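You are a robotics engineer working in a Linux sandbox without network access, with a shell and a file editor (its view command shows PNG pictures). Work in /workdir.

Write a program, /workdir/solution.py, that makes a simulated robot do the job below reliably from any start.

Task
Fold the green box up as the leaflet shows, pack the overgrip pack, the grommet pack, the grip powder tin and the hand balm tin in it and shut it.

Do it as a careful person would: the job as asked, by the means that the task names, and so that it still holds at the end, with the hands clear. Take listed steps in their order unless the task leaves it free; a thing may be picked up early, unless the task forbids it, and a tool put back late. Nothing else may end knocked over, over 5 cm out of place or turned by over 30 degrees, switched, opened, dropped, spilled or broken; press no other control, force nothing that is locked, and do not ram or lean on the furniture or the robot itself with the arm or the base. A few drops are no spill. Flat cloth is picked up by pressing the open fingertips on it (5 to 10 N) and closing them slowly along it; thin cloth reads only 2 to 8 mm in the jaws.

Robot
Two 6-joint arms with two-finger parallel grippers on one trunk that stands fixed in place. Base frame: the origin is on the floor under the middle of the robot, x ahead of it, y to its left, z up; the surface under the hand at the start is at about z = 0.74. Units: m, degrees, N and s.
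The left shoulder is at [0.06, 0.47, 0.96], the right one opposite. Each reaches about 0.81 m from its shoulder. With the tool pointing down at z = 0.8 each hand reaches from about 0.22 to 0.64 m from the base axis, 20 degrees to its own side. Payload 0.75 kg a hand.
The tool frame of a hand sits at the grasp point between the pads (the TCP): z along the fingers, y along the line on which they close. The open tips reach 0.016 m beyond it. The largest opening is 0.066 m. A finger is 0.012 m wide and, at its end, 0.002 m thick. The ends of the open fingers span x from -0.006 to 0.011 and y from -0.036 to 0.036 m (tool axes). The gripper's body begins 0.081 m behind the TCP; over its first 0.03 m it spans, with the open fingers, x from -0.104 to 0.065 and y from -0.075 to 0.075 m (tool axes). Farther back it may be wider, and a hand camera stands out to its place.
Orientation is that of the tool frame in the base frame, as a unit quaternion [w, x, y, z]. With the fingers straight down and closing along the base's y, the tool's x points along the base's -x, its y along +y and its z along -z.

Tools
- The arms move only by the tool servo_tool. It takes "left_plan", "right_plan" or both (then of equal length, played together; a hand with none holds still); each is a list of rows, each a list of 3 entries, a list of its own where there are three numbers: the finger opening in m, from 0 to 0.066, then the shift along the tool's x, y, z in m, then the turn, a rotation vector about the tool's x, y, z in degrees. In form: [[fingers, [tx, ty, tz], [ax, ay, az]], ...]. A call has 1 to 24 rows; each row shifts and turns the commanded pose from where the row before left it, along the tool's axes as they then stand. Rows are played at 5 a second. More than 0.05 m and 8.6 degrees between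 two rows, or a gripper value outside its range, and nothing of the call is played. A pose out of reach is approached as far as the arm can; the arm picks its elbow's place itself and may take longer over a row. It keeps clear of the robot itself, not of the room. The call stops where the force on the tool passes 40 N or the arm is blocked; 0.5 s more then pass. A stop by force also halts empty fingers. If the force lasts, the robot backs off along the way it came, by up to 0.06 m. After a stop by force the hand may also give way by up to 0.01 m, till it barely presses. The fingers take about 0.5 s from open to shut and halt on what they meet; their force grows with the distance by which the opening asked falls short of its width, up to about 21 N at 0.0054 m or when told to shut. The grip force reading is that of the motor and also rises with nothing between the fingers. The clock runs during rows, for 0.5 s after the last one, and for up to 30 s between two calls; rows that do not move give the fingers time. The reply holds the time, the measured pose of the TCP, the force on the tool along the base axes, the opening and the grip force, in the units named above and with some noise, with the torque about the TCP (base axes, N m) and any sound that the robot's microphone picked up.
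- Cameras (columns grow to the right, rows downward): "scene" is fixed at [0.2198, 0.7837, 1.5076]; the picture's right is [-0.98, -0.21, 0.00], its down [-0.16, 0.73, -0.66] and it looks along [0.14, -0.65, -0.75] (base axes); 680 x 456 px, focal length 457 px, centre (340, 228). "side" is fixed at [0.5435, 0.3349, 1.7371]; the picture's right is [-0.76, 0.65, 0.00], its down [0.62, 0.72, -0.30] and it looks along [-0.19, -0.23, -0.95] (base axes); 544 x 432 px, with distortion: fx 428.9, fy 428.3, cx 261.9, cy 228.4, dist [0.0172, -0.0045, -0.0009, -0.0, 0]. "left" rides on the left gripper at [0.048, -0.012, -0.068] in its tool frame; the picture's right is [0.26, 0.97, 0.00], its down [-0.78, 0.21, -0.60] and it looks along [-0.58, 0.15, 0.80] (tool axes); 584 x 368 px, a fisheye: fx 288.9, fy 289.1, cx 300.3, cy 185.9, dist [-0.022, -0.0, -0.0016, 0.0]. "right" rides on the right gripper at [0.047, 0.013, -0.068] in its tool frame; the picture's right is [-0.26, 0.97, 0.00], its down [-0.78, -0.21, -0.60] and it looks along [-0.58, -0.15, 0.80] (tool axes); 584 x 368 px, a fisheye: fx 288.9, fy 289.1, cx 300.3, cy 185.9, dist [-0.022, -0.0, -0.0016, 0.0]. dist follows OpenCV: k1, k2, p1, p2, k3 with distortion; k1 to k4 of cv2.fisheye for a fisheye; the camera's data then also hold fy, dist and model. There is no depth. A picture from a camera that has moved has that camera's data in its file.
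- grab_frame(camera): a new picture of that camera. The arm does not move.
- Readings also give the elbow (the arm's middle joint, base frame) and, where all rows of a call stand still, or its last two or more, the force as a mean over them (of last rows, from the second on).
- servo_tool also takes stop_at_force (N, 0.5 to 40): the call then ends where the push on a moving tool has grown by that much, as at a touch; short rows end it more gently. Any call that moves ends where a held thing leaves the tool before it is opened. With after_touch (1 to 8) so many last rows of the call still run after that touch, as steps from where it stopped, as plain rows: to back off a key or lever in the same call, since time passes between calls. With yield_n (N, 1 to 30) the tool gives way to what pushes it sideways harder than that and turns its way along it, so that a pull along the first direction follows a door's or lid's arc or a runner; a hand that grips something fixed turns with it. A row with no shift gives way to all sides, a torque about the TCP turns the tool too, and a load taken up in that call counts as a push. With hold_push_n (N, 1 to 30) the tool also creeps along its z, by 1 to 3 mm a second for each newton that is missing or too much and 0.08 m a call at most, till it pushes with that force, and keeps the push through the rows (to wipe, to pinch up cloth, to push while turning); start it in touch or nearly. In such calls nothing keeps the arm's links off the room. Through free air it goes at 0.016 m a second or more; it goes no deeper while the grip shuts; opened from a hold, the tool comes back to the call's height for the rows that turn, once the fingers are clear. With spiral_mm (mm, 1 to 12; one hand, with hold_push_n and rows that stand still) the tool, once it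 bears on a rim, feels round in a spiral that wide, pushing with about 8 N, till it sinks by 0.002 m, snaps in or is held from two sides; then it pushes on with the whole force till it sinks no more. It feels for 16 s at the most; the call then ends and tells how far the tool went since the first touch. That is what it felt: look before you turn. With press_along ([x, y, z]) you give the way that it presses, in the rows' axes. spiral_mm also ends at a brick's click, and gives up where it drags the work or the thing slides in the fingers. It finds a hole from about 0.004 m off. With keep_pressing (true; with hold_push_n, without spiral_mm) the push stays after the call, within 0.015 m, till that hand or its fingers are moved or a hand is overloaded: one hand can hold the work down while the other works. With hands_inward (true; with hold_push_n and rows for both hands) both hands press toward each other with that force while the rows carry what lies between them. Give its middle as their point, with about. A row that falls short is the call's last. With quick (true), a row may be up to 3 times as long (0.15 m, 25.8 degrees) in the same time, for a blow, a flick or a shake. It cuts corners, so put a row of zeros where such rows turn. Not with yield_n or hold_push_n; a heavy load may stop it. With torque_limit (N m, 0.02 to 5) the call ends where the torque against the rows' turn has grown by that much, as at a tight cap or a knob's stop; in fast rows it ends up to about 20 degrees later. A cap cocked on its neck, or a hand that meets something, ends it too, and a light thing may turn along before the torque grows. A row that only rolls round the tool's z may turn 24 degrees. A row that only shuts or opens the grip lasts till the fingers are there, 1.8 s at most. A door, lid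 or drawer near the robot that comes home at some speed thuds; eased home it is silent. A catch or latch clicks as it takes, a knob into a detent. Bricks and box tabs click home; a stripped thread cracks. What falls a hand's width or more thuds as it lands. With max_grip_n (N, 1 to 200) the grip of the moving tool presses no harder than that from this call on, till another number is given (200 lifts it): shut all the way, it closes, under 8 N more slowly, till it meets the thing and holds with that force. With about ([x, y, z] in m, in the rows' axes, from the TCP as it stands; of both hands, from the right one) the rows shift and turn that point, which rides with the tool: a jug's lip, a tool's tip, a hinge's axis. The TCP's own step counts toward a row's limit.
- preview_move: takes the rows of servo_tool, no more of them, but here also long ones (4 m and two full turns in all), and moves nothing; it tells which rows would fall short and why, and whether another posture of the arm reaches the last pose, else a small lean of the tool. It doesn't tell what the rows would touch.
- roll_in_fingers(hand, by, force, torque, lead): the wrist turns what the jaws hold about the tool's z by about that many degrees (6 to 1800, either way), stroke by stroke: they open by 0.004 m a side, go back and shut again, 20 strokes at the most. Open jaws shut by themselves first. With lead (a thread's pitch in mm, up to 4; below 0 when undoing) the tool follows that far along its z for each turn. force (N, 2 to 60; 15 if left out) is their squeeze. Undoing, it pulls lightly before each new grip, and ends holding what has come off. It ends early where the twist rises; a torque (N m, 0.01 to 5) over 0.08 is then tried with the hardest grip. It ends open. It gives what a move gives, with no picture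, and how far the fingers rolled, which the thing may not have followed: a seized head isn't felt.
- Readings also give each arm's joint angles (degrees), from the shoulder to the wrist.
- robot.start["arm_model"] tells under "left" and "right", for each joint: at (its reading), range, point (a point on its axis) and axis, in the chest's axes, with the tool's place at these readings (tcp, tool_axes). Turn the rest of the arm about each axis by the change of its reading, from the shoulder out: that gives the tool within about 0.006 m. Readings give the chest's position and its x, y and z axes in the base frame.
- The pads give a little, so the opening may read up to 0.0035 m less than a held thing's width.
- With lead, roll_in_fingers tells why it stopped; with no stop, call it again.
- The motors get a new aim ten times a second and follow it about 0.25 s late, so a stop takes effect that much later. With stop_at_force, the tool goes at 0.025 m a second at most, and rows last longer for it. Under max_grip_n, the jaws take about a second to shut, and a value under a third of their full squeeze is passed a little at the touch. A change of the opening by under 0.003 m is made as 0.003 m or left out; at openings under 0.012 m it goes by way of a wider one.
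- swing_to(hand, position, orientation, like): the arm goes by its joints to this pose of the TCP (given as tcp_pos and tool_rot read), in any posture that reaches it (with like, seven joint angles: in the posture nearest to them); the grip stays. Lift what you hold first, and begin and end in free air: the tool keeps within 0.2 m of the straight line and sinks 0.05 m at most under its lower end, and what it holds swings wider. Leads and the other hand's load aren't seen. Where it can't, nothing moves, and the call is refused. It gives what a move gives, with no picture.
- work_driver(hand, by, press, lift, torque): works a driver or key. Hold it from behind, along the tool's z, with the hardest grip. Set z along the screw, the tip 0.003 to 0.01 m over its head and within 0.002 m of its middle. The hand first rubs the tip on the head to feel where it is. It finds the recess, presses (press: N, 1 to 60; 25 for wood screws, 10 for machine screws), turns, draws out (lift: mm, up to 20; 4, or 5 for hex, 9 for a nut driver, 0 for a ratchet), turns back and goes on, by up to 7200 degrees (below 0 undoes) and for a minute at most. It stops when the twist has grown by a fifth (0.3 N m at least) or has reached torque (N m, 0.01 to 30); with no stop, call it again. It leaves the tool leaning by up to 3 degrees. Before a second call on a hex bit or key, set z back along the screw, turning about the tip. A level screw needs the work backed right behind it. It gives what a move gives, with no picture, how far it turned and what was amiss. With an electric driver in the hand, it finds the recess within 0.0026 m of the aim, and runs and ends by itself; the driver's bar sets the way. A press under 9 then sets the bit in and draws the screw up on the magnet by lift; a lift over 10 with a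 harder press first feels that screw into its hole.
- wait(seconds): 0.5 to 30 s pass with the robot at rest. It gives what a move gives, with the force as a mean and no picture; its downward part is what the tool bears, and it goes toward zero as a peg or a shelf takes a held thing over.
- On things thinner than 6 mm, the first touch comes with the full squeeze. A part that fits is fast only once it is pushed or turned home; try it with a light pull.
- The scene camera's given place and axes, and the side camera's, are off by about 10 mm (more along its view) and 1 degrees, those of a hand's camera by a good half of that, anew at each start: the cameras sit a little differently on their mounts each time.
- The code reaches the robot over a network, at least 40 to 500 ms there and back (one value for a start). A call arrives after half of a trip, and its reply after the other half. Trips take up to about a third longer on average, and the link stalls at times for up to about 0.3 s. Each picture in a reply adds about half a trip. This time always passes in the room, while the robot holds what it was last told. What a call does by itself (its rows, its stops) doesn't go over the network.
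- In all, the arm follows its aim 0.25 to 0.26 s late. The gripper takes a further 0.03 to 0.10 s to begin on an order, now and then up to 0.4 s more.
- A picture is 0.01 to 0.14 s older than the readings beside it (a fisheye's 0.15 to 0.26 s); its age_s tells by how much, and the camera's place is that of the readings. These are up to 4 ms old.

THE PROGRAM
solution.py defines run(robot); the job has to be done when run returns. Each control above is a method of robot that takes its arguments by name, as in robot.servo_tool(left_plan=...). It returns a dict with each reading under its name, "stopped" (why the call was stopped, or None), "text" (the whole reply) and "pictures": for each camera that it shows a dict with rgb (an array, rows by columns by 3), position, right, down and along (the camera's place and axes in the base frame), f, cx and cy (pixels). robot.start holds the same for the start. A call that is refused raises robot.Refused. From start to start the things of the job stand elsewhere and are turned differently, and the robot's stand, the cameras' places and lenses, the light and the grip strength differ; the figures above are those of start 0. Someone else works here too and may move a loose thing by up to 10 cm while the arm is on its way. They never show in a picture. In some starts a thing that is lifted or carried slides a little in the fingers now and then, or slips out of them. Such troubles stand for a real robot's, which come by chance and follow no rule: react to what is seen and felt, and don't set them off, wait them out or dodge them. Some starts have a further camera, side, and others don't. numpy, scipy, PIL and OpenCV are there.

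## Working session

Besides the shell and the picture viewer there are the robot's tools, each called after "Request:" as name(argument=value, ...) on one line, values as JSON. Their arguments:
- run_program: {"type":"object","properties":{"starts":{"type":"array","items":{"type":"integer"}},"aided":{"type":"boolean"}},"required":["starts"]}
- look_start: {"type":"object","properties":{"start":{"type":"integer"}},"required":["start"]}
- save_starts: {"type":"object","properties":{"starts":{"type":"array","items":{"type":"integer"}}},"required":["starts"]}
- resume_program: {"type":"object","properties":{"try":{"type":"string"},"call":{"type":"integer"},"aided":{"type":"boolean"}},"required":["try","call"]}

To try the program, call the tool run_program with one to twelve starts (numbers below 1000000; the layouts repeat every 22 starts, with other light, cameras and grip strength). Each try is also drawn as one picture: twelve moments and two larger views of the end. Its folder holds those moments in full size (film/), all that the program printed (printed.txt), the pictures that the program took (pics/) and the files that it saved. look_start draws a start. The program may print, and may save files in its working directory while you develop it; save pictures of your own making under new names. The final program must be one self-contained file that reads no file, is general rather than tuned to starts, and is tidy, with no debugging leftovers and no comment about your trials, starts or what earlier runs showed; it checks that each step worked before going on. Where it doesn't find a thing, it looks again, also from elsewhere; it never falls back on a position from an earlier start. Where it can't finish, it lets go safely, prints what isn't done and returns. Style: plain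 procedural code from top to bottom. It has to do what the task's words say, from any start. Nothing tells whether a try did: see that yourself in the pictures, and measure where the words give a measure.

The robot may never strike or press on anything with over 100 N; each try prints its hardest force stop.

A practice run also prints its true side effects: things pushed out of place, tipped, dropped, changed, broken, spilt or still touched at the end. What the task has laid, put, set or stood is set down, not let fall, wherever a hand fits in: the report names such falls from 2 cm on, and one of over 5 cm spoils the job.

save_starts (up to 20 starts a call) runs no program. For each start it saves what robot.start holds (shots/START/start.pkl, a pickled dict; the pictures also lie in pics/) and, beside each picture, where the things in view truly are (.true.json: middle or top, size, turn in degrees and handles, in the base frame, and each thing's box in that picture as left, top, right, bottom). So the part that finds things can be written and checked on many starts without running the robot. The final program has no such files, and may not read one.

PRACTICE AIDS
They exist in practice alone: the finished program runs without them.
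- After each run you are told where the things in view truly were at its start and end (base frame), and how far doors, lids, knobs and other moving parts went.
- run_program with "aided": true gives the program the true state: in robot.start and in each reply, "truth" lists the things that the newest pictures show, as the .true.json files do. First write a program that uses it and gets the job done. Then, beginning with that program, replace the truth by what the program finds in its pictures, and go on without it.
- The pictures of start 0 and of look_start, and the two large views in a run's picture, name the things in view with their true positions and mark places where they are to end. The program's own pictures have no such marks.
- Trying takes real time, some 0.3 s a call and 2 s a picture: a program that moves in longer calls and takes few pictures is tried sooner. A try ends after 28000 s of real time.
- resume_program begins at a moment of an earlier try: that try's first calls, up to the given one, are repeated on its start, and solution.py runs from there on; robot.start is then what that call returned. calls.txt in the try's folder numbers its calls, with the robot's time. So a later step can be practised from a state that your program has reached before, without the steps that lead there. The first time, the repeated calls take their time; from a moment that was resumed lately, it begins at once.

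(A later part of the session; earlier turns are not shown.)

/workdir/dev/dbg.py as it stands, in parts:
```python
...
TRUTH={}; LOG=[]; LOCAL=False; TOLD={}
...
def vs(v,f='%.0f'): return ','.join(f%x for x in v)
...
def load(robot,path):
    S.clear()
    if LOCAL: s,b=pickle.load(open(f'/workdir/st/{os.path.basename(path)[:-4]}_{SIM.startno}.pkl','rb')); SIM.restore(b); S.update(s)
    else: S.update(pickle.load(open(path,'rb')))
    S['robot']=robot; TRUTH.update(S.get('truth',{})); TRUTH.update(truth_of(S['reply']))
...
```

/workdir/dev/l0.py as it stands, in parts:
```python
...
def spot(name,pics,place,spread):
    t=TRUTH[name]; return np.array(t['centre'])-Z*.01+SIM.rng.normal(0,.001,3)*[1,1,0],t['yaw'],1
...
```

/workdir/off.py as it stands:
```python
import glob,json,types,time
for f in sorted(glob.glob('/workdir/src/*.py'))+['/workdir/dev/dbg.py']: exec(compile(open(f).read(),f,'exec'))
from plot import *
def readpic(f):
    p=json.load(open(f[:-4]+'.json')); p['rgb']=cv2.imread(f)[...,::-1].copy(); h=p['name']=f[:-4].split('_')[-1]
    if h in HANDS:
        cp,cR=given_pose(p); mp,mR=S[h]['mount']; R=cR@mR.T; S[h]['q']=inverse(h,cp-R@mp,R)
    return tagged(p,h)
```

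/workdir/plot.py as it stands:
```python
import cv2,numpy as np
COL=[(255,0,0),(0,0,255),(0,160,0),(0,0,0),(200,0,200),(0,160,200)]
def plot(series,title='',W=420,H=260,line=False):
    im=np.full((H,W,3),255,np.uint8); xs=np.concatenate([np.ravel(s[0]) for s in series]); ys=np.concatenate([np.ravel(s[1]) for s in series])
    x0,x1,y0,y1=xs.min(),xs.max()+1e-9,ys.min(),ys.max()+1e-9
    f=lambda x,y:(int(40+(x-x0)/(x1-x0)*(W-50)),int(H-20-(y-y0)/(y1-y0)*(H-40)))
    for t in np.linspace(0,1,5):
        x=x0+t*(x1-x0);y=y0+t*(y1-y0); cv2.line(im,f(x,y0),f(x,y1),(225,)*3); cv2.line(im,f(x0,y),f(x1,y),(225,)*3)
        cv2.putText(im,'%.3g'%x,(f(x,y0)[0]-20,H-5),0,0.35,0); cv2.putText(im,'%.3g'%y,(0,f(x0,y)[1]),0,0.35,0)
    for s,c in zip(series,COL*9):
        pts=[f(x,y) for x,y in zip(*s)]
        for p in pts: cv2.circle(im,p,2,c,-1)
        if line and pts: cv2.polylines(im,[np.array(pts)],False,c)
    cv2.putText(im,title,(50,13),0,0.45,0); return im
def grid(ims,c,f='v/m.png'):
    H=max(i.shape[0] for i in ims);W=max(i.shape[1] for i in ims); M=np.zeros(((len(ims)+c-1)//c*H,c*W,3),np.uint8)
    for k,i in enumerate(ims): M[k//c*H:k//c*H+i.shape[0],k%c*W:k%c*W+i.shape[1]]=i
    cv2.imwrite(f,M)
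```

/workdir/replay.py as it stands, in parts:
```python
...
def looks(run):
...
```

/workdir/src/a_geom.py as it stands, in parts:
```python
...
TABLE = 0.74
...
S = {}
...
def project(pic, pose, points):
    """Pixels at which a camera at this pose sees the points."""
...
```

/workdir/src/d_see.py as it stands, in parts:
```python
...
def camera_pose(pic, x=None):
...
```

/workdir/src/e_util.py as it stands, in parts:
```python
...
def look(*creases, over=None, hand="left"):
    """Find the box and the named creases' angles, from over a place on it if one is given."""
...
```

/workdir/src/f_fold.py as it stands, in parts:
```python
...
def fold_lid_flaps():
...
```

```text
truly, parts that move: green box right side turns from 90 (shut) to 0 (open) degrees: -0 at the start, -0 to -0 on the way, -0 at the end; green box back wall turns from 90 (shut) to 0 (open) degrees: -0 at the start, -0 to -0 on the way, -0 at the end; green box right back ear turns from 90 (shut) to 0 (open) degrees: 0 at the start, 0 to 0 on the way, 0 at the end; green box front wall turns from 90 (shut) to 0 (open) degrees: -0 at the start, -0 to -0 on the way, -0 at the end; green box right front ear turns from 90 (shut) to 0 (open) degrees: -0 at the start, -0 to -0 on the way, -0 at the end; green box left side turns from 90 (shut) to 0 (open) degrees: -0 at the start, -0 to -0 on the way, -0 at the end; green box wall top turns from 90 (shut) to 0 (open) degrees: -0 at the start, -0 to -0 on the way, -0 at the end; green box lid turns from 90 (shut) to 0 (open) degrees: 0 at the start, 0 to 0 on the way, 0 at the end
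ns)
    ~~~~^^^^^^^^^^^^^^^^^^^^^^^^^^^^^^^^^^^^^^^^^^^^^
  File "solution.py", line 255, in play
    raise Setback(f"the {hand} hand does not reach")
<run_path>.Setback: the left hand does not reach

start 5: the program ran to its end; ended at 1394 s after 731 calls; force stops 2, the hardest at 40 N; side effects: none; picture: runs/053_start5/film.png
truly, at the start (base frame, m): green box middle [0.482, 0.248, 0.741], turned 5.0 degrees; overgrip pack middle [0.579, -0.022, 0.758], turned -86.0 degrees; green box inside top [0.482, 0.249, 0.743], turned 5.0 degrees; grommet pack middle [0.584, -0.101, 0.758], turned -86.0 degrees; grip powder tin middle [0.474, -0.026, 0.758], turned -86.0 degrees; hand balm tin middle [0.479, -0.106, 0.758], turned -86.0 degrees; green box left side middle [0.369, 0.237, 0.741], turned to -0.0 degrees (shut 90.0, open 0.0); green box left front ear middle [0.379, 0.135, 0.741], turned to -0.0 degrees (shut 90.0, open 0.0); green box left back ear middle [0.36, 0.339, 0.741], turned to 0.0 degrees (shut 90.0, open 0.0); green box front wall middle [0.491, 0.145, 0.741], turned to -0.0 degrees (shut 90.0, open 0.0); green box back wall middle [0.472, 0.35, 0.741], turned to -0.0 degrees (shut 90.0, open 0.0); green box wall top middle [0.494, 0.115, 0.741], turned to -0.0 degrees (shut 90.0, open 0.0); green box inner wall middle [0.497, 0.086, 0.741], turned to -0.0 degrees (shut 90.0, open 0.0); green box left lid wing middle [0.361, 0.442, 0.741], turned to 0.0 degrees (shut 90.0, open 0.0); green box right side middle [0.594, 0.258, 0.741], turned to -0.0 degrees (shut 90.0, open 0.0); green box lid middle [0.463, 0.448, 0.741], turned to 0.0 degrees (shut 90.0, open 0.0)
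truly, at the end (base frame, m): green box middle [0.352, 0.112, 0.741], turned -8.0 degrees; overgrip pack middle [0.326, 0.143, 0.753], turned -97.0 degrees; green box inside top [0.352, 0.114, 0.743], turned -8.0 degrees; grommet pack middle [0.385, 0.14, 0.753], turned -97.0 degrees; grip powder tin middle [0.317, 0.092, 0.753], turned -68.0 degrees; hand balm tin middle [0.378, 0.086, 0.753], turned -35.0 degrees; green box wall top middle [0.342, 0.039, 0.795], turned to 80.3 degrees (shut 90.0, open 0.0); green box right front ear middle [0.399, 0.032, 0.769], turned to 89.6 degrees (shut 90.0, open 0.0); green box inner wall middle [0.342, 0.043, 0.77], turned to 98.8 degrees (shut 90.0, open 0.0); green box front wall middle [0.341, 0.036, 0.768], turned to 89.5 degrees (shut 90.0, open 0.0); green box right side middle [0.438, 0.1, 0.768], turned to 88.8 degrees (shut 90.0, open 0.0); green box right back ear middle [0.419, 0.179, 0.769], turned to 85.5 degrees (shut 90.0, open 0.0); green box left back ear middle [0.305, 0.195, 0.769], turned to 85.9 degrees (shut 90.0, open 0.0); green box back wall middle [0.366, 0.214, 0.741], turned to 0.0 degrees (shut 90.0, open 0.0); green box left side middle [0.266, 0.124, 0.768], turned to 88.8 degrees (shut 90.0, open 0.0); green box lid middle [0.379, 0.312, 0.741], turned to -0.0 degrees (shut 90.0, open 0.0)
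truly, parts that move: green box left side turns from 90 (shut) to 0 (open) degrees: -0 at the start, -0 to 144.2 on the way, 88.8 at the end; green box left front ear turns from 90 (shut) to 0 (open) degrees: -0 at the start, -17.3 to 147.3 on the way, 89.6 at the end; green box left back ear turns from 90 (shut) to 0 (open) degrees: 0 at the start, -17.6 to 148.7 on the way, 85.9 at the end; green box front wall turns from 90 (shut) to 0 (open) degrees: -0 at the start, -0.1 to 90.7 on the way, 89.5 at the end; green box back wall turns from 90 (shut) to 0 (open) degrees: -0 at the start, -0.3 to 0.3 on the way, 0 at the end; green box wall top turns from 90 (shut) to 0 (open) degrees: -0 at the start, -0 to 93.9 on the way, 80.3 at the end; green box inner wall turns from 90 (shut) to 0 (open) degrees: -0 at the start, -1.3 to 107.2 on the way, 98.8 at the end; green box left lid wing turns from 90 (shut) to 0 (open) degrees: 0 at the start, 0 to 160.9 on the way, 94.1 at the end
survey 50; fold_sides 181; fold_ears 348; inner 404; lock_front 441; fold_lid_flaps 622; pack 730; ({hand: track + track[-1:]}, free, **options)
    ~~~~^^^^^^^^^^^^^^^^^^^^^^^^^^^^^^^^^^^^^^^^^^^^^
  File "solution.py", line 270, in play
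    raise Setback(stopped)
<run_path>.Setback: out of reach

start 6: the program ran to its end; ended at 1158 s after 542 calls; force stops 0; side effects: none; picture: runs/053_start6/film.png
truly, at the start (base frame, m): green box middle [0.374, 0.199, 0.741], turned 10.0 degrees; overgrip pack middle [0.413, -0.219, 0.758], turned 180.0 degrees; green box inside top [0.374, 0.201, 0.743], turned 10.0 degrees; grommet pack middle [0.333, -0.219, 0.758], turned 180.0 degrees; grip powder tin middle [0.415, -0.114, 0.758], turned 180.0 degrees; hand balm tin middle [0.335, -0.114, 0.758], turned 180.0 degrees; goods board middle [0.375, -0.164, 0.746], turned 180.0 degrees; green box left side middle [0.263, 0.181, 0.741], turned to -0.0 degrees (shut 90.0, open 0.0); green box left front ear middle [0.28, 0.079, 0.741], turned to -0.0 degrees (shut 90.0, open 0.0); green box front wall middle [0.391, 0.098, 0.741], turned to -0.0 degrees (shut 90.0, open 0.0); green box wall top middle [0.396, 0.068, 0.741], turned to -0.0 degrees (shut 90.0, open 0.0); green box left back ear middle [0.246, 0.282, 0.741], turned to 0.0 degrees (shut 90.0, open 0.0); green box inner wall middle [0.401, 0.039, 0.741], turned to -0.0 degrees (shut 90.0, open 0.0); green box back wall middle [0.357, 0.301, 0.741], turned to -0.0 degrees (shut 90.0, open 0.0); green box right side middle [0.486, 0.218, 0.741], turned to -0.0 degrees (shut 90.0, open 0.0); green box right front ear middle [0.503, 0.117, 0.741], turned to -0.0 degrees (shut 90.0, open 0.0)
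truly, at the end (base frame, m): green box middle [0.363, 0.163, 0.742], turned -12.0 degrees; overgrip pack middle [0.413, -0.219, 0.758], turned 180.0 degrees; green box inside top [0.363, 0.165, 0.743], turned -12.0 degrees; grommet pack middle [0.333, -0.219, 0.758], turned 180.0 degrees; grip powder tin middle [0.415, -0.114, 0.758], turned 180.0 degrees; hand balm tin middle [0.335, -0.114, 0.758], turned 180.0 degrees; green box inner wall middle [0.34, 0.053, 0.784], turned to 70.0 degrees (shut 90.0, open 0.0); green box left front ear middle [0.289, 0.102, 0.771], turned to 86.8 degrees (shut 90.0, open 0.0); green box right front ear middle [0.409, 0.069, 0.773], turned to 70.3 degrees (shut 90.0, open 0.0); green box front wall middle [0.342, 0.064, 0.75], turned to 19.1 degrees (shut 90.0, open 0.0); green box left side middle [0.275, 0.182, 0.768], turned to 83.4 degrees (shut 90.0, open 0.0); green box wall top middle [0.337, 0.038, 0.762], turned to 42.3 degrees (shut 90.0, open 0.0); green box right side middle [0.453, 0.144, 0.768], turned to 79.0 degrees (shut 90.0, open 0.0); goods board middle [0.375, -0.164, 0.746], turned 180.0 degrees; green box left back ear middle [0.319, 0.25, 0.771], turned to 84.8 degrees (shut 90.0, open 0.0); green box right back ear middle [0.44, 0.225, 0.773], turned to 84.8 degrees (shut 90.0, open 0.0)
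truly, parts that move: green box left side turns from 90 (shut) to 0 (open) degrees: -0 at the start, -0 to 146.4 on the way, 83.4 at the end; green box left front ear turns from 90 (shut) to 0 (open) degrees: -0 at the start, -22.9 to 148.5 on the way, 86.8 at the end; green box front wall turns from 90 (shut) to 0 (open) degrees: -0 at the start, -0.3 to 90.6 on the way, 19.1 at the end; green box wall top turns from 90 (shut) to 0 (open) degrees: -0 at the start, -0.2 to 74.5 on the way, 42.3 at the end; green box left back ear turns from 90 (shut) to 0 (open) degrees: 0 at the start, -23.2 to 148.7 on the way, 84.8 at the end; green box inner wall turns from 90 (shut) to 0 (open) degrees: -0 at the start, -0.1 to 122.9 on the way, 70 at the end; green box back wall turns from 90 (shut) to 0 (open) degrees: -0 at the start, -2.7 to 0.5 on the way, -0 at the end; green box right side turns from 90 (shut) to 0 (open) degrees: -0 at the start, -0 to 145.3 on the way, 79 at the end
survey 50; fold_sides 181; fold_ears 304; inner 370; inner 418; inner 476; inner 514; ", line 1541, in run
    f(); save(f.__name__)
    ~^^
  File "solution.py", line 1246, in lock_front
    raise RuntimeError("the front wall does not lock")
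RuntimeError: the front wall does not lock

start 7: the program ran to its end; ended at 1453 s after 729 calls; force stops 0; side effects: none; picture: runs/053_start7/film.png
truly, at the start (base frame, m): green box middle [0.358, 0.238, 0.741], turned -7.0 degrees; overgrip pack middle [0.419, -0.044, 0.758], turned -65.0 degrees; green box inside top [0.358, 0.24, 0.743], turned -7.0 degrees; grommet pack middle [0.454, -0.116, 0.758], turned -65.0 degrees; grip powder tin middle [0.324, -0.087, 0.758], turned -65.0 degrees; hand balm tin middle [0.358, -0.159, 0.758], turned -65.0 degrees; goods board middle [0.386, -0.102, 0.746], turned -65.0 degrees; green box inner wall middle [0.337, 0.077, 0.741], turned to -0.0 degrees (shut 90.0, open 0.0); green box wall top middle [0.341, 0.106, 0.741], turned to -0.0 degrees (shut 90.0, open 0.0); green box front wall middle [0.345, 0.136, 0.741], turned to -0.0 degrees (shut 90.0, open 0.0); green box left front ear middle [0.233, 0.151, 0.741], turned to -0.0 degrees (shut 90.0, open 0.0); green box left side middle [0.246, 0.253, 0.741], turned to -0.0 degrees (shut 90.0, open 0.0); green box right front ear middle [0.457, 0.122, 0.741], turned to -0.0 degrees (shut 90.0, open 0.0); green box right side middle [0.47, 0.224, 0.741], turned to -0.0 degrees (shut 90.0, open 0.0); green box back wall middle [0.371, 0.341, 0.741], turned to -0.0 degrees (shut 90.0, open 0.0); green box left back ear middle [0.259, 0.354, 0.741], turned to 0.0 degrees (shut 90.0, open 0.0)
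truly, at the end (base frame, m): green box middle [0.347, 0.104, 0.741], turned -7.0 degrees; overgrip pack middle [0.32, 0.141, 0.753], turned -97.0 degrees; green box inside top [0.347, 0.105, 0.743], turned -7.0 degrees; grommet pack middle [0.378, 0.13, 0.753], turned -97.0 degrees; grip powder tin middle [0.312, 0.08, 0.753], turned -42.0 degrees; hand balm tin middle [0.372, 0.076, 0.753], turned -42.0 degrees; green box wall top middle [0.338, 0.031, 0.795], turned to 81.9 degrees (shut 90.0, open 0.0); green box inner wall middle [0.338, 0.034, 0.769], turned to 97.3 degrees (shut 90.0, open 0.0); green box front wall middle [0.338, 0.027, 0.768], turned to 89.5 degrees (shut 90.0, open 0.0); green box right front ear middle [0.395, 0.024, 0.768], turned to 89.6 degrees (shut 90.0, open 0.0); green box right side middle [0.433, 0.093, 0.768], turned to 89.2 degrees (shut 90.0, open 0.0); green box left front ear middle [0.281, 0.038, 0.768], turned to 89.6 degrees (shut 90.0, open 0.0); green box left back ear middle [0.299, 0.185, 0.768], turned to 86.3 degrees (shut 90.0, open 0.0); green box right back ear middle [0.413, 0.172, 0.768], turned to 85.5 degrees (shut 90.0, open 0.0); green box back wall middle [0.359, 0.206, 0.741], turned to 0.0 degrees (shut 90.0, open 0.0); green box left side middle [0.261, 0.114, 0.768], turned to 89.2 degrees (shut 90.0, open 0.0)
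truly, parts that move: green box inner wall turns from 90 (shut) to 0 (open) degrees: -0 at the start, -1.2 to 103.9 on the way, 97.3 at the end; green box wall top turns from 90 (shut) to 0 (open) degrees: -0 at the start, -0 to 97.3 on the way, 81.9 at the end; green box front wall turns from 90 (shut) to 0 (open) degrees: -0 at the start, -0.1 to 90.4 on the way, 89.5 at the end; green box left front ear turns from 90 (shut) to 0 (open) degrees: -0 at the start, -22.8 to 149.3 on the way, 89.6 at the end; green box left side turns from 90 (shut) to 0 (open) degrees: -0 at the start, -0 to 146.3 on the way, 89.2 at the end; green box right front ear turns from 90 (shut) to 0 (open) degrees: -0 at the start, -20.7 to 145.9 on the way, 89.6 at the end; green box right side turns from 90 (shut) to 0 (open) degrees: -0 at the start, -0 to 145.6 on the way, 89.2 at the end; green box back wall turns from 90 (shut) to 0 (open) degrees: -0 at the start, -0.3 to 0.3 on the way, 0 at the end
survey 50; fold_sides 157; fold_ears 348; inner 415; lock_front 449; fold_lid_flaps 620; pack 728; ({hand: track + track[-1:]}, free, **options)
    ~~~~^^^^^^^^^^^^^^^^^^^^^^^^^^^^^^^^^^^^^^^^^^^^^
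  File "solution.py", line 270, in play
    raise Setback(stopped)
<run_path>.Setback: out of reach

start 9: the program ran to its end; ended at 1281 s after 653 calls; force stops 0; side effects: none; picture: runs/053_start9/film.png
truly, at the start (base frame, m): green box middle [0.366, 0.074, 0.741], turned 22.0 degrees; overgrip pack middle [0.386, -0.213, 0.758], turned -83.0 degrees; green box inside top [0.366, 0.075, 0.743], turned 22.0 degrees; grommet pack middle [0.396, -0.292, 0.758], turned -83.0 degrees; grip powder tin middle [0.282, -0.224, 0.758], turned -83.0 degrees; hand balm tin middle [0.291, -0.303, 0.758], turned -83.0 degrees; green box left front ear middle [0.3, -0.064, 0.741], turned to -0.0 degrees (shut 90.0, open 0.0); green box left side middle [0.261, 0.031, 0.741], turned to -0.0 degrees (shut 90.0, open 0.0); green box front wall middle [0.405, -0.022, 0.741], turned to -0.0 degrees (shut 90.0, open 0.0); green box wall top middle [0.417, -0.05, 0.741], turned to -0.0 degrees (shut 90.0, open 0.0); green box inner wall middle [0.428, -0.077, 0.741], turned to -0.0 degrees (shut 90.0, open 0.0); green box left back ear middle [0.223, 0.126, 0.741], turned to 0.0 degrees (shut 90.0, open 0.0); green box back wall middle [0.327, 0.169, 0.741], turned to -0.0 degrees (shut 90.0, open 0.0); goods board middle [0.336, -0.257, 0.746], turned -83.0 degrees; green box right front ear middle [0.51, 0.021, 0.741], turned to -0.0 degrees (shut 90.0, open 0.0); green box right side middle [0.471, 0.116, 0.741], turned to -0.0 degrees (shut 90.0, open 0.0)
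truly, at the end (base frame, m): green box middle [0.357, 0.103, 0.741], turned -8.0 degrees; overgrip pack middle [0.332, 0.139, 0.753], turned -99.0 degrees; green box inside top [0.357, 0.105, 0.743], turned -8.0 degrees; grommet pack middle [0.391, 0.126, 0.753], turned -97.0 degrees; grip powder tin middle [0.282, -0.224, 0.758], turned -83.0 degrees; hand balm tin middle [0.291, -0.303, 0.758], turned -83.0 degrees; green box lid flap middle [0.397, 0.384, 0.76], turned to 58.8 degrees (shut 90.0, open 0.0); green box left lid wing middle [0.306, 0.317, 0.762], turned to 94.8 degrees (shut 90.0, open 0.0); green box lid middle [0.385, 0.302, 0.741], turned to -0.0 degrees (shut 90.0, open 0.0); green box right lid wing middle [0.469, 0.294, 0.762], turned to 84.7 degrees (shut 90.0, open 0.0); goods board middle [0.336, -0.257, 0.746], turned -83.0 degrees; green box left back ear middle [0.31, 0.186, 0.769], turned to 86.2 degrees (shut 90.0, open 0.0); green box back wall middle [0.371, 0.205, 0.741], turned to 0.0 degrees (shut 90.0, open 0.0); green box right back ear middle [0.425, 0.17, 0.769], turned to 85.2 degrees (shut 90.0, open 0.0); green box left side middle [0.271, 0.115, 0.768], turned to 88.7 degrees (shut 90.0, open 0.0); green box wall top middle [0.346, 0.03, 0.795], turned to 79.8 degrees (shut 90.0, open 0.0)
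truly, parts that move: green box left front ear turns from 90 (shut) to 0 (open) degrees: -0 at the start, -22.4 to 146.2 on the way, 89.6 at the end; green box left side turns from 90 (shut) to 0 (open) degrees: -0 at the start, -0 to 146.1 on the way, 88.7 at the end; green box front wall turns from 90 (shut) to 0 (open) degrees: -0 at the start, -2.6 to 91 on the way, 89.6 at the end; green box wall top turns from 90 (shut) to 0 (open) degrees: -0 at the start, -0 to 84.8 on the way, 79.8 at the end; green box inner wall turns from 90 (shut) to 0 (open) degrees: -0 at the start, -0 to 110.1 on the way, 99.3 at the end; green box left back ear turns from 90 (shut) to 0 (open) degrees: 0 at the start, -22.6 to 150.2 on the way, 86.2 at the end; green box back wall turns from 90 (shut) to 0 (open) degrees: -0 at the start, -0.4 to 0.1 on the way, 0 at the end; green box right front ear turns from 90 (shut) to 0 (open) degrees: -0 at the start, -18.5 to 145.4 on the way, 89.6 at the end
survey 50; fold_sides 157; fold_ears 281; inner 393; lock_front 428; fold_lid_flaps 577; search_table(name)
    ~~~~~~~~~~~~^^^^^^
  File "solution.py", line 847, in search_table
    raise RuntimeError(f"the {name} is not to be found")
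RuntimeError: the grip powder tin is not to be found

start 12: the program ran to its end; ended at 1624 s after 698 calls; force stops 0; side effects: none; picture: runs/053_start12/film.png
truly, at the start (base frame, m): green box middle [0.463, 0.155, 0.741], turned 16.0 degrees; overgrip pack middle [0.544, -0.098, 0.758], turned -82.0 degrees; green box inside top [0.462, 0.156, 0.743], turned 16.0 degrees; grommet pack middle [0.555, -0.178, 0.758], turned -82.0 degrees; grip powder tin middle [0.44, -0.111, 0.758], turned -82.0 degrees; hand balm tin middle [0.451, -0.19, 0.758], turned -82.0 degrees; green box left side middle [0.354, 0.124, 0.741], turned to -0.0 degrees (shut 90.0, open 0.0); green box left back ear middle [0.326, 0.223, 0.741], turned to 0.0 degrees (shut 90.0, open 0.0); green box back wall middle [0.435, 0.254, 0.741], turned to -0.0 degrees (shut 90.0, open 0.0); green box left front ear middle [0.381, 0.025, 0.741], turned to -0.0 degrees (shut 90.0, open 0.0); green box front wall middle [0.49, 0.055, 0.741], turned to -0.0 degrees (shut 90.0, open 0.0); green box wall top middle [0.498, 0.026, 0.741], turned to -0.0 degrees (shut 90.0, open 0.0); green box left lid wing middle [0.309, 0.324, 0.741], turned to 0.0 degrees (shut 90.0, open 0.0); green box right side middle [0.572, 0.185, 0.741], turned to -0.0 degrees (shut 90.0, open 0.0); green box lid middle [0.409, 0.348, 0.741], turned to 0.0 degrees (shut 90.0, open 0.0); green box right back ear middle [0.544, 0.284, 0.741], turned to 0.0 degrees (shut 90.0, open 0.0)
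truly, at the end (base frame, m): green box middle [0.358, 0.098, 0.741], turned -6.0 degrees; overgrip pack middle [0.329, 0.132, 0.753], turned -96.0 degrees; green box inside top [0.358, 0.1, 0.743], turned -6.0 degrees; grommet pack middle [0.391, 0.124, 0.753], turned -97.0 degrees; grip powder tin middle [0.323, 0.077, 0.753], turned -29.0 degrees; hand balm tin middle [0.382, 0.071, 0.753], turned -29.0 degrees; green box wall top middle [0.35, 0.025, 0.795], turned to 78.6 degrees (shut 90.0, open 0.0); green box inner wall middle [0.351, 0.029, 0.77], turned to 100.5 degrees (shut 90.0, open 0.0); green box front wall middle [0.35, 0.022, 0.768], turned to 89.6 degrees (shut 90.0, open 0.0); green box right front ear middle [0.408, 0.019, 0.769], turned to 89.6 degrees (shut 90.0, open 0.0); green box right side middle [0.445, 0.089, 0.768], turned to 88.7 degrees (shut 90.0, open 0.0); green box right back ear middle [0.424, 0.167, 0.769], turned to 86.2 degrees (shut 90.0, open 0.0); green box left back ear middle [0.309, 0.18, 0.769], turned to 85.2 degrees (shut 90.0, open 0.0); green box back wall middle [0.37, 0.201, 0.741], turned to 0.0 degrees (shut 90.0, open 0.0); green box left side middle [0.272, 0.108, 0.768], turned to 88.7 degrees (shut 90.0, open 0.0); green box lid middle [0.38, 0.298, 0.741], turned to -0.0 degrees (shut 90.0, open 0.0)
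truly, parts that move: green box left side turns from 90 (shut) to 0 (open) degrees: -0 at the start, -0 to 145.1 on the way, 88.7 at the end; green box left back ear turns from 90 (shut) to 0 (open) degrees: 0 at the start, -19.9 to 147.4 on the way, 85.2 at the end; green box back wall turns from 90 (shut) to 0 (open) degrees: -0 at the start, -2.3 to 0.5 on the way, 0 at the end; green box left front ear turns from 90 (shut) to 0 (open) degrees: -0 at the start, -19.6 to 147.2 on the way, 89.6 at the end; green box front wall turns from 90 (shut) to 0 (open) degrees: -0 at the start, -0.1 to 91.1 on the way, 89.6 at the end; green box wall top turns from 90 (shut) to 0 (open) degrees: -0 at the start, -0 to 80.8 on the way, 78.6 at the end; green box left lid wing turns from 90 (shut) to 0 (open) degrees: 0 at the start, 0 to 164 on the way, 96 at the end; green box right side turns from 90 (shut) to 0 (open) degrees: -0 at the start, -0 to 146.4 on the way, 88.7 at the end
survey 50; fold_sides 189; fold_ears 323; inner 404; lock_front 441; fold_lid_flaps 590; pack 697; ({hand: track + track[-1:]}, free, **options)
    ~~~~^^^^^^^^^^^^^^^^^^^^^^^^^^^^^^^^^^^^^^^^^^^^^
  File "solution.py", line 270, in play
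    raise Setback(stopped)
<run_path>.Setback: out of reach

start 19: the program ran to its end; ended at 1512 s after 726 calls; force stops 0; side effects: none; picture: runs/053_start19/film.png
truly, at the start (base frame, m): green box middle [0.356, 0.1, 0.741], turned 16.0 degrees; overgrip pack middle [0.39, -0.296, 0.758], turned -159.0 degrees; green box inside top [0.355, 0.102, 0.743], turned 16.0 degrees; grommet pack middle [0.316, -0.325, 0.758], turned -159.0 degrees; grip powder tin middle [0.354, -0.198, 0.758], turned -159.0 degrees; hand balm tin middle [0.279, -0.227, 0.758], turned -159.0 degrees; green box front wall middle [0.384, 0.001, 0.741], turned to -0.0 degrees (shut 90.0, open 0.0); green box wall top middle [0.393, -0.028, 0.741], turned to -0.0 degrees (shut 90.0, open 0.0); green box inner wall middle [0.401, -0.056, 0.741], turned to -0.0 degrees (shut 90.0, open 0.0); green box left front ear middle [0.276, -0.03, 0.741], turned to -0.0 degrees (shut 90.0, open 0.0); goods board middle [0.335, -0.259, 0.746], turned -159.0 degrees; green box left side middle [0.247, 0.069, 0.741], turned to -0.0 degrees (shut 90.0, open 0.0); green box right front ear middle [0.493, 0.033, 0.741], turned to -0.0 degrees (shut 90.0, open 0.0); green box right side middle [0.464, 0.132, 0.741], turned to -0.0 degrees (shut 90.0, open 0.0); green box back wall middle [0.327, 0.199, 0.741], turned to -0.0 degrees (shut 90.0, open 0.0); green box left back ear middle [0.218, 0.167, 0.741], turned to 0.0 degrees (shut 90.0, open 0.0)
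truly, at the end (base frame, m): green box middle [0.36, 0.109, 0.741], turned -10.0 degrees; overgrip pack middle [0.337, 0.144, 0.753], turned -100.0 degrees; green box inside top [0.36, 0.11, 0.743], turned -10.0 degrees; grommet pack middle [0.397, 0.133, 0.753], turned -100.0 degrees; grip powder tin middle [0.326, 0.087, 0.753], turned -109.0 degrees; hand balm tin middle [0.385, 0.081, 0.753], turned -139.0 degrees; green box wall top middle [0.347, 0.036, 0.795], turned to 80.0 degrees (shut 90.0, open 0.0); green box inner wall middle [0.348, 0.04, 0.77], turned to 99.1 degrees (shut 90.0, open 0.0); green box right front ear middle [0.404, 0.027, 0.768], turned to 89.6 degrees (shut 90.0, open 0.0); green box front wall middle [0.347, 0.033, 0.768], turned to 89.6 degrees (shut 90.0, open 0.0); green box right side middle [0.445, 0.094, 0.768], turned to 89.2 degrees (shut 90.0, open 0.0); green box right back ear middle [0.429, 0.173, 0.768], turned to 86.0 degrees (shut 90.0, open 0.0); green box left back ear middle [0.316, 0.192, 0.768], turned to 86.4 degrees (shut 90.0, open 0.0); green box back wall middle [0.377, 0.211, 0.741], turned to 0.0 degrees (shut 90.0, open 0.0); green box left side middle [0.274, 0.124, 0.768], turned to 89.6 degrees (shut 90.0, open 0.0); green box lid middle [0.394, 0.307, 0.741], turned to -0.0 degrees (shut 90.0, open 0.0)
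truly, parts that move: green box front wall turns from 90 (shut) to 0 (open) degrees: -0 at the start, -2.5 to 90.9 on the way, 89.6 at the end; green box wall top turns from 90 (shut) to 0 (open) degrees: -0 at the start, -0 to 96.3 on the way, 80 at the end; green box inner wall turns from 90 (shut) to 0 (open) degrees: -0 at the start, -0 to 109.2 on the way, 99.1 at the end; green box left front ear turns from 90 (shut) to 0 (open) degrees: -0 at the start, -25.3 to 145.7 on the way, 89.6 at the end; green box left side turns from 90 (shut) to 0 (open) degrees: -0 at the start, -0 to 147.2 on the way, 89.6 at the end; green box right front ear turns from 90 (shut) to 0 (open) degrees: -0 at the start, -16.7 to 146.2 on the way, 89.6 at the end; green box right side turns from 90 (shut) to 0 (open) degrees: -0 at the start, -0 to 143.9 on the way, 89.2 at the end; green box back wall turns from 90 (shut) to 0 (open) degrees: -0 at the start, -0.4 to 0.2 on the way, 0 at the end
survey 50; fold_sides 191; fold_ears 325; inner 425; lock_front 458; fold_lid_flaps 607; pack 725; ({hand: track + track[-1:]}, free, **options)
    ~~~~^^^^^^^^^^^^^^^^^^^^^^^^^^^^^^^^^^^^^^^^^^^^^
  File "solution.py", line 270, in play
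    raise Setback(stopped)
<run_path>.Setback: out of reach

start 23: the program ran to its end; ended at 1399 s after 737 calls; force stops 0; side effects: none; picture: runs/053_start23/film.png
truly, at the start (base frame, m): green box middle [0.375, 0.03, 0.741], turned 4.0 degrees; overgrip pack middle [0.418, -0.375, 0.758], turned 148.0 degrees; green box inside top [0.374, 0.032, 0.743], turned 4.0 degrees; grommet pack middle [0.35, -0.332, 0.758], turned 148.0 degrees; grip powder tin middle [0.475, -0.287, 0.758], turned 148.0 degrees; hand balm tin middle [0.408, -0.244, 0.758], turned 148.0 degrees; green box left side middle [0.262, 0.022, 0.741], turned to -0.0 degrees (shut 90.0, open 0.0); green box left front ear middle [0.269, -0.08, 0.741], turned to -0.0 degrees (shut 90.0, open 0.0); green box front wall middle [0.382, -0.073, 0.741], turned to -0.0 degrees (shut 90.0, open 0.0); green box left back ear middle [0.255, 0.125, 0.741], turned to 0.0 degrees (shut 90.0, open 0.0); green box wall top middle [0.384, -0.103, 0.741], turned to -0.0 degrees (shut 90.0, open 0.0); green box back wall middle [0.367, 0.133, 0.741], turned to -0.0 degrees (shut 90.0, open 0.0); green box inner wall middle [0.386, -0.132, 0.741], turned to -0.0 degrees (shut 90.0, open 0.0); goods board middle [0.415, -0.308, 0.746], turned 148.0 degrees; green box right side middle [0.487, 0.038, 0.741], turned to -0.0 degrees (shut 90.0, open 0.0); green box right front ear middle [0.494, -0.064, 0.741], turned to -0.0 degrees (shut 90.0, open 0.0)
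truly, at the end (base frame, m): green box middle [0.361, 0.103, 0.741], turned -7.0 degrees; overgrip pack middle [0.337, 0.141, 0.753], turned -98.0 degrees; green box inside top [0.361, 0.104, 0.743], turned -7.0 degrees; grommet pack middle [0.393, 0.124, 0.753], turned -97.0 degrees; grip powder tin middle [0.327, 0.08, 0.753], turned -160.0 degrees; hand balm tin middle [0.387, 0.074, 0.753], turned -159.0 degrees; green box wall top middle [0.351, 0.03, 0.795], turned to 79.5 degrees (shut 90.0, open 0.0); green box inner wall middle [0.352, 0.033, 0.77], turned to 99.6 degrees (shut 90.0, open 0.0); green box right front ear middle [0.409, 0.022, 0.769], turned to 89.6 degrees (shut 90.0, open 0.0); green box front wall middle [0.351, 0.026, 0.768], turned to 89.6 degrees (shut 90.0, open 0.0); green box right side middle [0.447, 0.091, 0.768], turned to 88.8 degrees (shut 90.0, open 0.0); green box right back ear middle [0.428, 0.17, 0.769], turned to 84.9 degrees (shut 90.0, open 0.0); green box left back ear middle [0.313, 0.186, 0.768], turned to 82.9 degrees (shut 90.0, open 0.0); green box back wall middle [0.374, 0.205, 0.741], turned to 0.0 degrees (shut 90.0, open 0.0); green box left side middle [0.275, 0.114, 0.768], turned to 89.3 degrees (shut 90.0, open 0.0); green box lid middle [0.387, 0.302, 0.741], turned to -0.0 degrees (shut 90.0, open 0.0)
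truly, parts that move: green box left side turns from 90 (shut) to 0 (open) degrees: -0 at the start, -0 to 147.3 on the way, 89.3 at the end; green box left front ear turns from 90 (shut) to 0 (open) degrees: -0 at the start, -25.5 to 146.7 on the way, 89.6 at the end; green box front wall turns from 90 (shut) to 0 (open) degrees: -0 at the start, -2.1 to 91 on the way, 89.6 at the end; green box left back ear turns from 90 (shut) to 0 (open) degrees: 0 at the start, -25.8 to 149.3 on the way, 82.9 at the end; green box wall top turns from 90 (shut) to 0 (open) degrees: -0 at the start, -0 to 97.3 on the way, 79.5 at the end; green box back wall turns from 90 (shut) to 0 (open) degrees: -0 at the start, -0.2 to 0.3 on the way, 0 at the end; green box inner wall turns from 90 (shut) to 0 (open) degrees: -0 at the start, -0 to 107.5 on the way, 99.6 at the end; green box right side turns from 90 (shut) to 0 (open) degrees: -0 at the start, -0 to 144.8 on the way, 88.8 at the end
survey 50; fold_sides 191; fold_ears 325; inner 403; lock_front 437; fold_lid_flaps 619; pack 736; ({hand: track + track[-1:]}, free, **options)
    ~~~~^^^^^^^^^^^^^^^^^^^^^^^^^^^^^^^^^^^^^^^^^^^^^
  File "solution.py", line 270, in play
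    raise Setback(stopped)
<run_path>.Setback: out of reach
```

```bash
cd /workdir
for s in 3 6; do echo "== $s"; ./lg 053_start$s 371 420; done; echo; echo == 2; ./lg 053_start2 225 340;  echo == 4; ./lg 053_start4; echo == 9; ./lg 053_start9 577; python - <<'E'
import pickle
L=pickle.load(open('runs/053_start23/log.pkl','rb'))
print(L[-1]['text'][:700])
E
```

```text
== 3
[378] roof: F=91 T=13 I=74 RS=85 LFE=96 RFE=95 y=212 |r miss 2,0,-1 g0/21 F -1,-10,9  [381] both: I=103 LFE=90 RFE=91 |l miss -2,0,-3 g55/0 F -3,2,5  [383] rolling: T=29 I=126 B=-2 RS=86 y=208 tilt=7 |l miss 0,-2,2 g29/13 F -10,7,4  [384] pinched: T=57 I=122 B=-1 LS=88 y=211 tilt=1 |l miss -1,-1,0 g8/29 F -4,4,4  [391] press 20: T=60 I=120 RS=88 x=359 y=200 |r miss -1,-1,2 g0/21 F -0,-2,20 |l miss -0,-1,-0 g8/29 F -2,2,7  [392] press 24: |r miss -1,-1,2 g0/21 F -0,0,22 |l miss -0,-1,-0 g8/29 F -3,3,7  [393] press 27: |r miss -1,-1,2 g0/21 F 2,-0,25 |l miss -0,-1,-0 g8/28 F -2,3,8  [394] press 30: T=61 I=118 |r miss -1,-1,2 g0/21 F 2,1,27 |l miss -0,-1,-0 g8/29 F -2,2,7  [395] press 33: |r miss -1,-1,2 g0/21 F 0,2,30 |l miss -0,-1,-1 g8/29 F -1,2,7  [396] press 36: T=62 I=117 |r miss -1,-2,2 g0/21 F 1,-9,32 |l miss -0,-1,-1 g8/29 F -2,2,7  [408] look 0.64 0.63 0.64 err 5,0,0 F~66(52) T~-0(35) I~107(72): F=52 T=35 I=72 B=0 LS=86 RS=86 LFE=86 RFE=85 x=361 y=115  [411] pinched: LS=88 x=357 |l miss 1,-1,1 g2/29 F -9,9,2  [418] look 0.93 err 5,-0,-0 T~-0(35) I~105(72): LS=86 x=362 y=198  
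== 6
[378] roof: F=90 T=20 I=61 RS=84 LFE=91 RFE=91 |r miss 3,-2,1 g0/26 F -0,-11,8  [381] both: T=24 I=90 y=209 |l miss -1,1,-1 g56/0 F 2,-3,8  [383] rolling: T=36 I=121 RS=86 RFE=90 y=206 |l miss 1,-1,2 g28/6 F -6,4,4  [384] pinched: T=56 I=123 LS=87 y=209 |l miss 1,0,1 g8/33 F -5,4,4  [391] press 20: T=67 I=113 RS=88 x=359 y=198 |r miss 1,-2,1 g0/25 F 1,3,19 |l miss -0,-0,-2 g8/21 F -1,2,6  [392] press 24: |r miss 1,-2,1 g0/26 F 2,6,20 |l miss -0,-0,-2 g8/21 F -1,2,6  [393] press 27: T=69 I=111 |r miss 1,-2,1 g0/26 F 1,2,26 |l miss -0,-0,-2 g8/20 F 0,1,6  [394] press 30: T=70 I=110 |r miss 1,-2,1 g0/26 F 4,-1,26 |l miss -0,-0,-2 g8/20 F -1,2,6  [395] press 33: T=71 I=109 |r miss 1,-2,1 g0/26 F 2,-1,29 |l miss -0,-0,-2 g8/21 F -0,1,5  [396] press 36: T=74 I=106 |r miss 1,-3,1 g0/26 F 2,2,30 |l miss -0,-0,-2 g8/21 F -1,2,5  [408] look 0.64 0.64 0.64 err 7,2,0 F~68(52) T~-0(42) I~30(70): F=52 T=42 I=70 LS=86 RS=86 LFE=87 RFE=85 y=114  [411] pinched: LS=89 |l miss 1,1,-3 g2/33 F -6,7,1  [418] look 0.77 0.77 0.77 err 6,2,0 T~-0(42) I~51(70): LS=86 x=362 y=199  

== 2
[229] look 0.93 err -4,-1,-0 RBE~-0(-11): LS=84 LFE=59 y=293  [235] swept: RS=92 RBE=102 x=378 |l miss -4,1,0 g36/0 F 8,2,9  [242] look 0.91 err -4,-1,-1: RS=82 RBE=58 y=290  [248] swept: LS=73 LBE=148 x=376 y=293 |l miss 4,1,1 g66/0 F 11,-0,6  [255] look 0.96 err -3,-1,-0: LBE=87 x=378 y=289  [261] swept: RS=69 RFE=148 x=380 y=287 |l miss -4,1,1 g66/0 F -12,6,23  [268] look 0.73 0.73 0.73 err -4,-1,-0 RS~-10(73): RS=73 RFE=87 y=291  [278] look 0.69 0.69 0.69 err -3,-1,-0 RS~-10(73): LS=86 x=387  [284] swept: LS=73 LFE=148 x=384 y=288 |l miss 3,1,1 g66/0 F 9,-4,9  [291] look 0.72 0.72 0.72 err -3,-1,-1 RS~-11(72): LS=79 LFE=72 x=374 y=291 yaw=-10  [296] swept: LS=75 LFE=147 x=370 |l miss 4,0,1 g66/0 F 10,-4,8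  [303] look 0.71 0.71 0.71 err -3,-1,-0 RS~-12(71): LS=80 RS=71 LFE=71 x=361 y=293 yaw=-13  [308] swept: LS=75 LFE=147 x=357 |l miss 3,0,1 g66/0 F 8,-3,8  [315] look 0.65 0.65 0.65 err -2,-1,-0 RS~-13(70): LS=79 LFE=71 x=348 y=296 yaw=-15  [318] pinched: LS=89 x=344 |l miss -2,0,-1 g2/32 F -5,-0,-2  [325] look 0.67 0.67 0.67 err -3,-1,-0 RS~-11(71): LS=86 x=369 y=285 yaw=-8  [330] swept: LS=76 LFE=147 x=365 |l miss 4,0,1 g66/0 F 4,-1,10  [337] look 0.72 0.72 0.72 err -3,-1,-1 RS~-12(70): LS=78 RS=70 LFE=70 x=356 yaw=-10  
== 4
[7] look err -4,0,-0: x=350 y=266 yaw=9  [11] look err -6,-1,-0:  [15] look err -6,-2,-0:  REACH left -206,212,83 q 72,-57,177,-15,73,44 
== 9
[577] look 0.91 err 4,-0,0:  [587] spot overgrip pack 0.82 in 75,-309,8 err 7,-2,-0 1:  [590] gripped: |r miss -2,-1,-2 g39/8 F -0,1,4  [599] spot overgrip pack 0.94 in -30,31,3 err 4,-2,-0 -0:  [609] spot grommet pack 0.81 in 96,-386,8 err 6,-2,0 1:  [612] gripped: |r miss -1,-0,-1 g34/8 F 0,-2,6  [621] spot grommet pack 0.96 in 29,-18,3 err 4,-1,0 1:  [624] gripped: |l miss -1,1,-4 g34/9 F -1,2,5  [632] spot grommet pack 0.96 in 30,28,3 err 4,-1,-0 -0:  
t: 1399.2
left_tcp_pos: [0.3722, 0.1622, 0.8661]
left_tool_rot: [0.0, 0.072, 0.997, 0.019]
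left_contact_force: [-10.4, 10.5, -0.2]
left_torque: [-0.06, -0.03, -0.07]
left_opening: 0.0661
left_finger_force: 0.0
left_joint angles: [45.3, 24.7, 0.0, 93.5, -1.8, 63.3, 37.8]
left_elbow: [0.186, 0.342, 1.2079]
left hand out of reach, approached as far as the arm can: row 9 (row 9: the arm would meet the other arm; short by 0.02 m and 0.0 degrees)
right_tcp_pos: [0.385, 0.056, 0.8439]
right_tool_rot: [0.11, -0.486, 0.864, 0.076]
right_contact_force: [7.4, 11.5, -5.2]
right_torque: [0.04, 0.01, -0.05]
right_opening: 0.0661
right_finger_force: 0.0
right_joint angles: [57.8, 51.7, 0.0, 50.5, 1.7, 62.6
```

```bash
cd /workdir && for s in 5 7 9 12 19 23; do grep -E "press|SETBACK|STOP" runs/053_start$s/out.txt | sed -E 's/miss [-0-9,]+//g; s/\(the readings.*//; s/ +/ /g' | cut -c1-110; echo; done; grep -B2 -E "SETBACK" runs/053_start2/out.txt | cut -c1-150; ls runs/053_start9/pics | tail -8; cat replay.py
```

```text
[125] STOP: LS=30 x=389 stopped in row 8 (left hand): the force on the tool passed its limit at 40 N 
[125] SETBACK stopped in row 8 (left hand): the force on the tool passed its limit at 40 N 
[137] STOP: LS=45 x=400 y=226 stopped in row 17 (left hand): the force on the tool passed its limit at 40 N 
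[137] SETBACK stopped in row 17 (left hand): the force on the tool passed its limit at 40 N 
[425] press 20: T=74 I=106 x=360 y=203 |r g0/24 F -2,-3,19 |l g8/31 F -2,2,10 
[426] press 24: T=76 I=105 |r g0/24 F 0,1,21 |l g8/31 F -2,2,10 
[427] press 27: T=78 I=102 |r g0/24 F -1,-4,22 |l g8/31 F -3,3,9 
[428] press 30: T=80 I=101 |r g0/24 F -2,-6,26 |l g8/31 F -1,3,9 
[429] press 33: |r g0/25 F -0,3,28 |l g8/31 F -3,2,10 ['click, click']
[731] STOP: 

[113] STOP: LS=7 x=396 stopped in row 3 (left hand): the held thing left the tool; the commanded pose is now t
[437] press 20: F=90 T=81 I=99 x=357 y=199 |r g0/21 F 1,-0,20 |l g8/16 F -4,5,10 ['click, click']
[729] STOP: 

[285] STOP: F=-2 T=2 I=3 y=199 stopped in row 24 (left hand): the held thing left the tool; the commanded pose
[414] press 20: T=77 I=104 x=358 y=199 |r g0/25 F -1,-2,16 |l g9/16 F -1,1,6 
[415] press 24: T=78 I=102 |r g0/25 F 0,1,20 |l g9/15 F -1,1,7 
[416] press 27: T=81 I=100 |r g0/25 F 0,-4,21 |l g9/16 F -2,1,8 ['click, click']

[55] STOP: RS=14 x=453 stopped in row 3 (left hand): the held thing left the tool; the commanded pose is now t
[426] press 20: T=64 I=116 x=363 y=201 yaw=-8 |r g0/17 F 1,6,18 |l g9/3 F -3,3,6 
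[427] press 24: T=68 I=112 RS=88 |r g0/16 F 1,6,21 |l g9/4 F -2,3,5 
[428] press 27: F=90 T=79 I=102 |r g0/17 F 0,-0,21 |l g9/4 F -3,3,5 
[429] press 30: T=80 I=100 |r g0/17 F 1,9,24 |l g9/3 F -3,2,6 ['click, click']
[550] STOP: Fl=53 LBE=85 y=102 stopped in row 19 (left hand): the held thing left the tool; the commanded pose
[698] STOP: 

[125] STOP: LS=14 x=393 stopped in row 3 (left hand): the held thing left the tool; the commanded pose is now 
[329] STOP: T=4 I=2 y=209 stopped in row 24 (left hand): the held thing left the tool; the commanded pose is n
[341] STOP: T=30 I=18 y=213 stopped in row 24 (left hand): the held thing left the tool; the commanded pose is
[446] press 20: T=80 I=100 x=360 y=200 |r g0/23 F 2,1,18 |l g8/17 F -3,2,9 ['click, click']
[726] STOP: 

[125] STOP: LS=9 x=397 stopped in row 3 (left hand): the held thing left the tool; the commanded pose is now t
[329] STOP: T=3 I=3 y=204 stopped in row 24 (left hand): the held thing left the tool; the commanded pose is n
[341] STOP: F=-0 T=8 I=5 y=211 stopped in row 24 (left hand): the held thing left the tool; the commanded pose
[424] press 20: T=78 I=102 x=363 y=200 |r g0/24 F 1,-12,20 |l g8/29 F 12,-7,12 
[425] press 24: T=80 I=101 |r g0/24 F -0,-10,23 |l g8/29 F -5,6,9 ['click, click']
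[737] STOP: 

[143] look 0.92 244/256 268/289 75/77 err -3,-1,0 RFE~-0(-10) RBE~-0(-11): LS=30  
[147] STOP: LS=39 stopped in row 6 (left hand): the force on the tool passed its limit at 40 N (the readings are from after the stop); the commanded p
[147] SETBACK stopped in row 6 (left hand): the force on the tool passed its limit at 40 N (the readings are from after the stop); the commanded pose 
682_right.json
682_right.png
684_scene.json
684_scene.png
685_side.json
685_side.png
687_right.json
687_right.png
"""replay.py state.pkl run [run...] : re-run the vision on the looks of logged runs"""
import os; os.environ['OMP_NUM_THREADS']=os.environ['OPENBLAS_NUM_THREADS']='1'
exec(open('/workdir/off.py').read())
def overlay(pic,sc=1):
    shown,found,miss,pts,_=find_rims(pic,S['x'],3); im=cv2.resize(np.uint8(pic['rgb'][...,::-1]),None,fx=sc,fy=sc)
    for uv,f in zip(project(pic,camera_pose(pic),pts[shown]),found[shown]): cv2.circle(im,tuple(np.int32(np.clip((uv+.5)*sc,-9,9999))),1,(255,255,0) if f else (0,0,255),-1)
    return im
def looks(run):
    L=pickle.load(open(f'runs/{run}/log.pkl','rb')); files=sorted(glob.glob(f'runs/{run}/pics/*.png'),key=lambda f:int(os.path.basename(f).split('_')[0])); files=[f for f in files if '/000_' not in f]
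    G=[r for r in L if r['tool']=='grab_frame']
    if [r['camera'] for r in G]!=[f[:-4].split('_')[-1] for f in files]: files=files[-len(G):]
    group=[]; k=0
    for r in L+[dict(tool='end')]:
        if r['tool']=='grab_frame':
            TRUTH.update(truth_of(r)); p=json.load(open(files[k][:-4]+'.json')); p['rgb']=cv2.imread(files[k])[...,::-1]; group.append(tagged(p,r['camera'])); k+=1; last=r
        else:
            if group and r['tool']!='wait': yield last['call'],group; group=[]
            if r['tool']!='end': TRUTH.update(truth_of(r)); take_readings(r)
if __name__=='__main__':
    S.update(pickle.load(open(sys.argv[1],'rb'))); TRUTH.update(S['truth']); ims=[]; prev={n:angle(n) for n in CREASES}; show=eval(os.environ.get('SHOW','()'))
    for run in sys.argv[2:]:
        for call,pics in looks(run):
            if call<=S['calls'] or len(pics)<2: continue
            if os.environ.get('ONE'): pics=[p for p in pics if p['name']!='side']
            ch=[n for n in CREASES if abs(TRUTH[n]['now']-prev[n])>6 and n!='wall top']; prev={n:TRUTH[n]['now'] for n in CREASES}; t=time.time()
            if TRUTH['wall top']['now']>50 and angle('wall top')<50:
                for n in CREASES:
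                    if 'front' in n or 'side' in n or n in('wall top','inner wall'): forget(INDEX[n],.3,TRUTH[n]['now'])
                ch=[]
            d0=true_box()+S['bias']-S['x'][:3]
            if np.linalg.norm(d0[:2])>.04 or abs(d0[2])>12: search_box(pics[:-1],.16,42); print('  search',vs((true_box()+S['bias']-S['x'][:3])*[1e3,1e3,1]))
            locate(pics,ch)
            print(call,'moved',vs(d0*[1e3,1e3,1]),'err',vs((S['x'][:3]-true_box()-S['bias'])*[1e3,1e3,1],'%.1f'),' '.join('%d/%d'%p['agreement'] for p in pics),' '.join(f"{SHORT[n]}={angle(n):.0f}({TRUTH[n]['now']:.0f})" for n in CREASES if n in ch or abs(angle(n)-TRUTH[n]['now'])>3.5))
            if call in show: ims+=[overlay(p) for p in pics]
    if ims: grid(ims,3)
```

```bash
cd /workdir && cat off.py | head -30; cat > t25.py <<'E'
exec(open('replay.py').read().split("if __name__")[0])
S.update(pickle.load(open('runs/053_start9/fold_lid_flaps.pkl','rb'))); ims=[]
for call,pics in looks('053_start9'):
    if call<633: continue
    n='grip powder tin'; c=np.array(TRUTH[n]['centre'])+Z*.01
    for p in pics:
        uv=project(p,camera_pose(p),c); u,v=np.int32(uv)
        r=spot(n,[p],np.array([.45,-.1,TABLE+.005]),.33)
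        ok=0<u<p['rgb'].shape[1] and 0<v<p['rgb'].shape[0]
        print(call,p['name'],vs(uv),vs((r[0]-c)*1e3),'%.2f'%r[2],ok and vs(cv2.cvtColor(p['rgb'],cv2.COLOR_RGB2HSV)[v,u],'%.2f'))
        if p['name']=='right' or call<640: ims.append(np.uint8(p['rgb'][...,::-1]))
grid(ims[:4],2)
E
python t25.py
```

```text
import glob,json,types,time
for f in sorted(glob.glob('/workdir/src/*.py'))+['/workdir/dev/dbg.py']: exec(compile(open(f).read(),f,'exec'))
from plot import *
def readpic(f):
    p=json.load(open(f[:-4]+'.json')); p['rgb']=cv2.imread(f)[...,::-1].copy(); h=p['name']=f[:-4].split('_')[-1]
    if h in HANDS:
        cp,cR=given_pose(p); mp,mR=S[h]['mount']; R=cR@mR.T; S[h]['q']=inverse(h,cp-R@mp,R)
    return tagged(p,h)
638 scene 382,174 5,4,-23 0.49 60.00,0.40,255.00
638 side 292,286 19,5,-23 0.10 58.90,0.43,255.00
638 right 304,-88 365,33,-23 0.08 False
643 scene 382,174 5,4,-23 0.56 60.00,0.45,255.00
643 side 292,286 18,395,-23 0.11 0.00,0.00,99.00
643 right 188,-121 -18,301,-23 0.05 False
648 scene 382,174 5,4,-23 0.47 60.00,0.40,255.00
648 side 292,286 18,6,-23 0.11 60.00,0.42,255.00
648 right 375,-168 -174,-218,-23 0.00 False
653 scene 382,174 4,5,-23 0.52 60.00,0.45,255.00
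653 side 292,286 4,-3,-23 0.53 55.61,0.48,255.00
653 right 312,38 0,-41,-23 0.09 42.86,0.10,203.00
```

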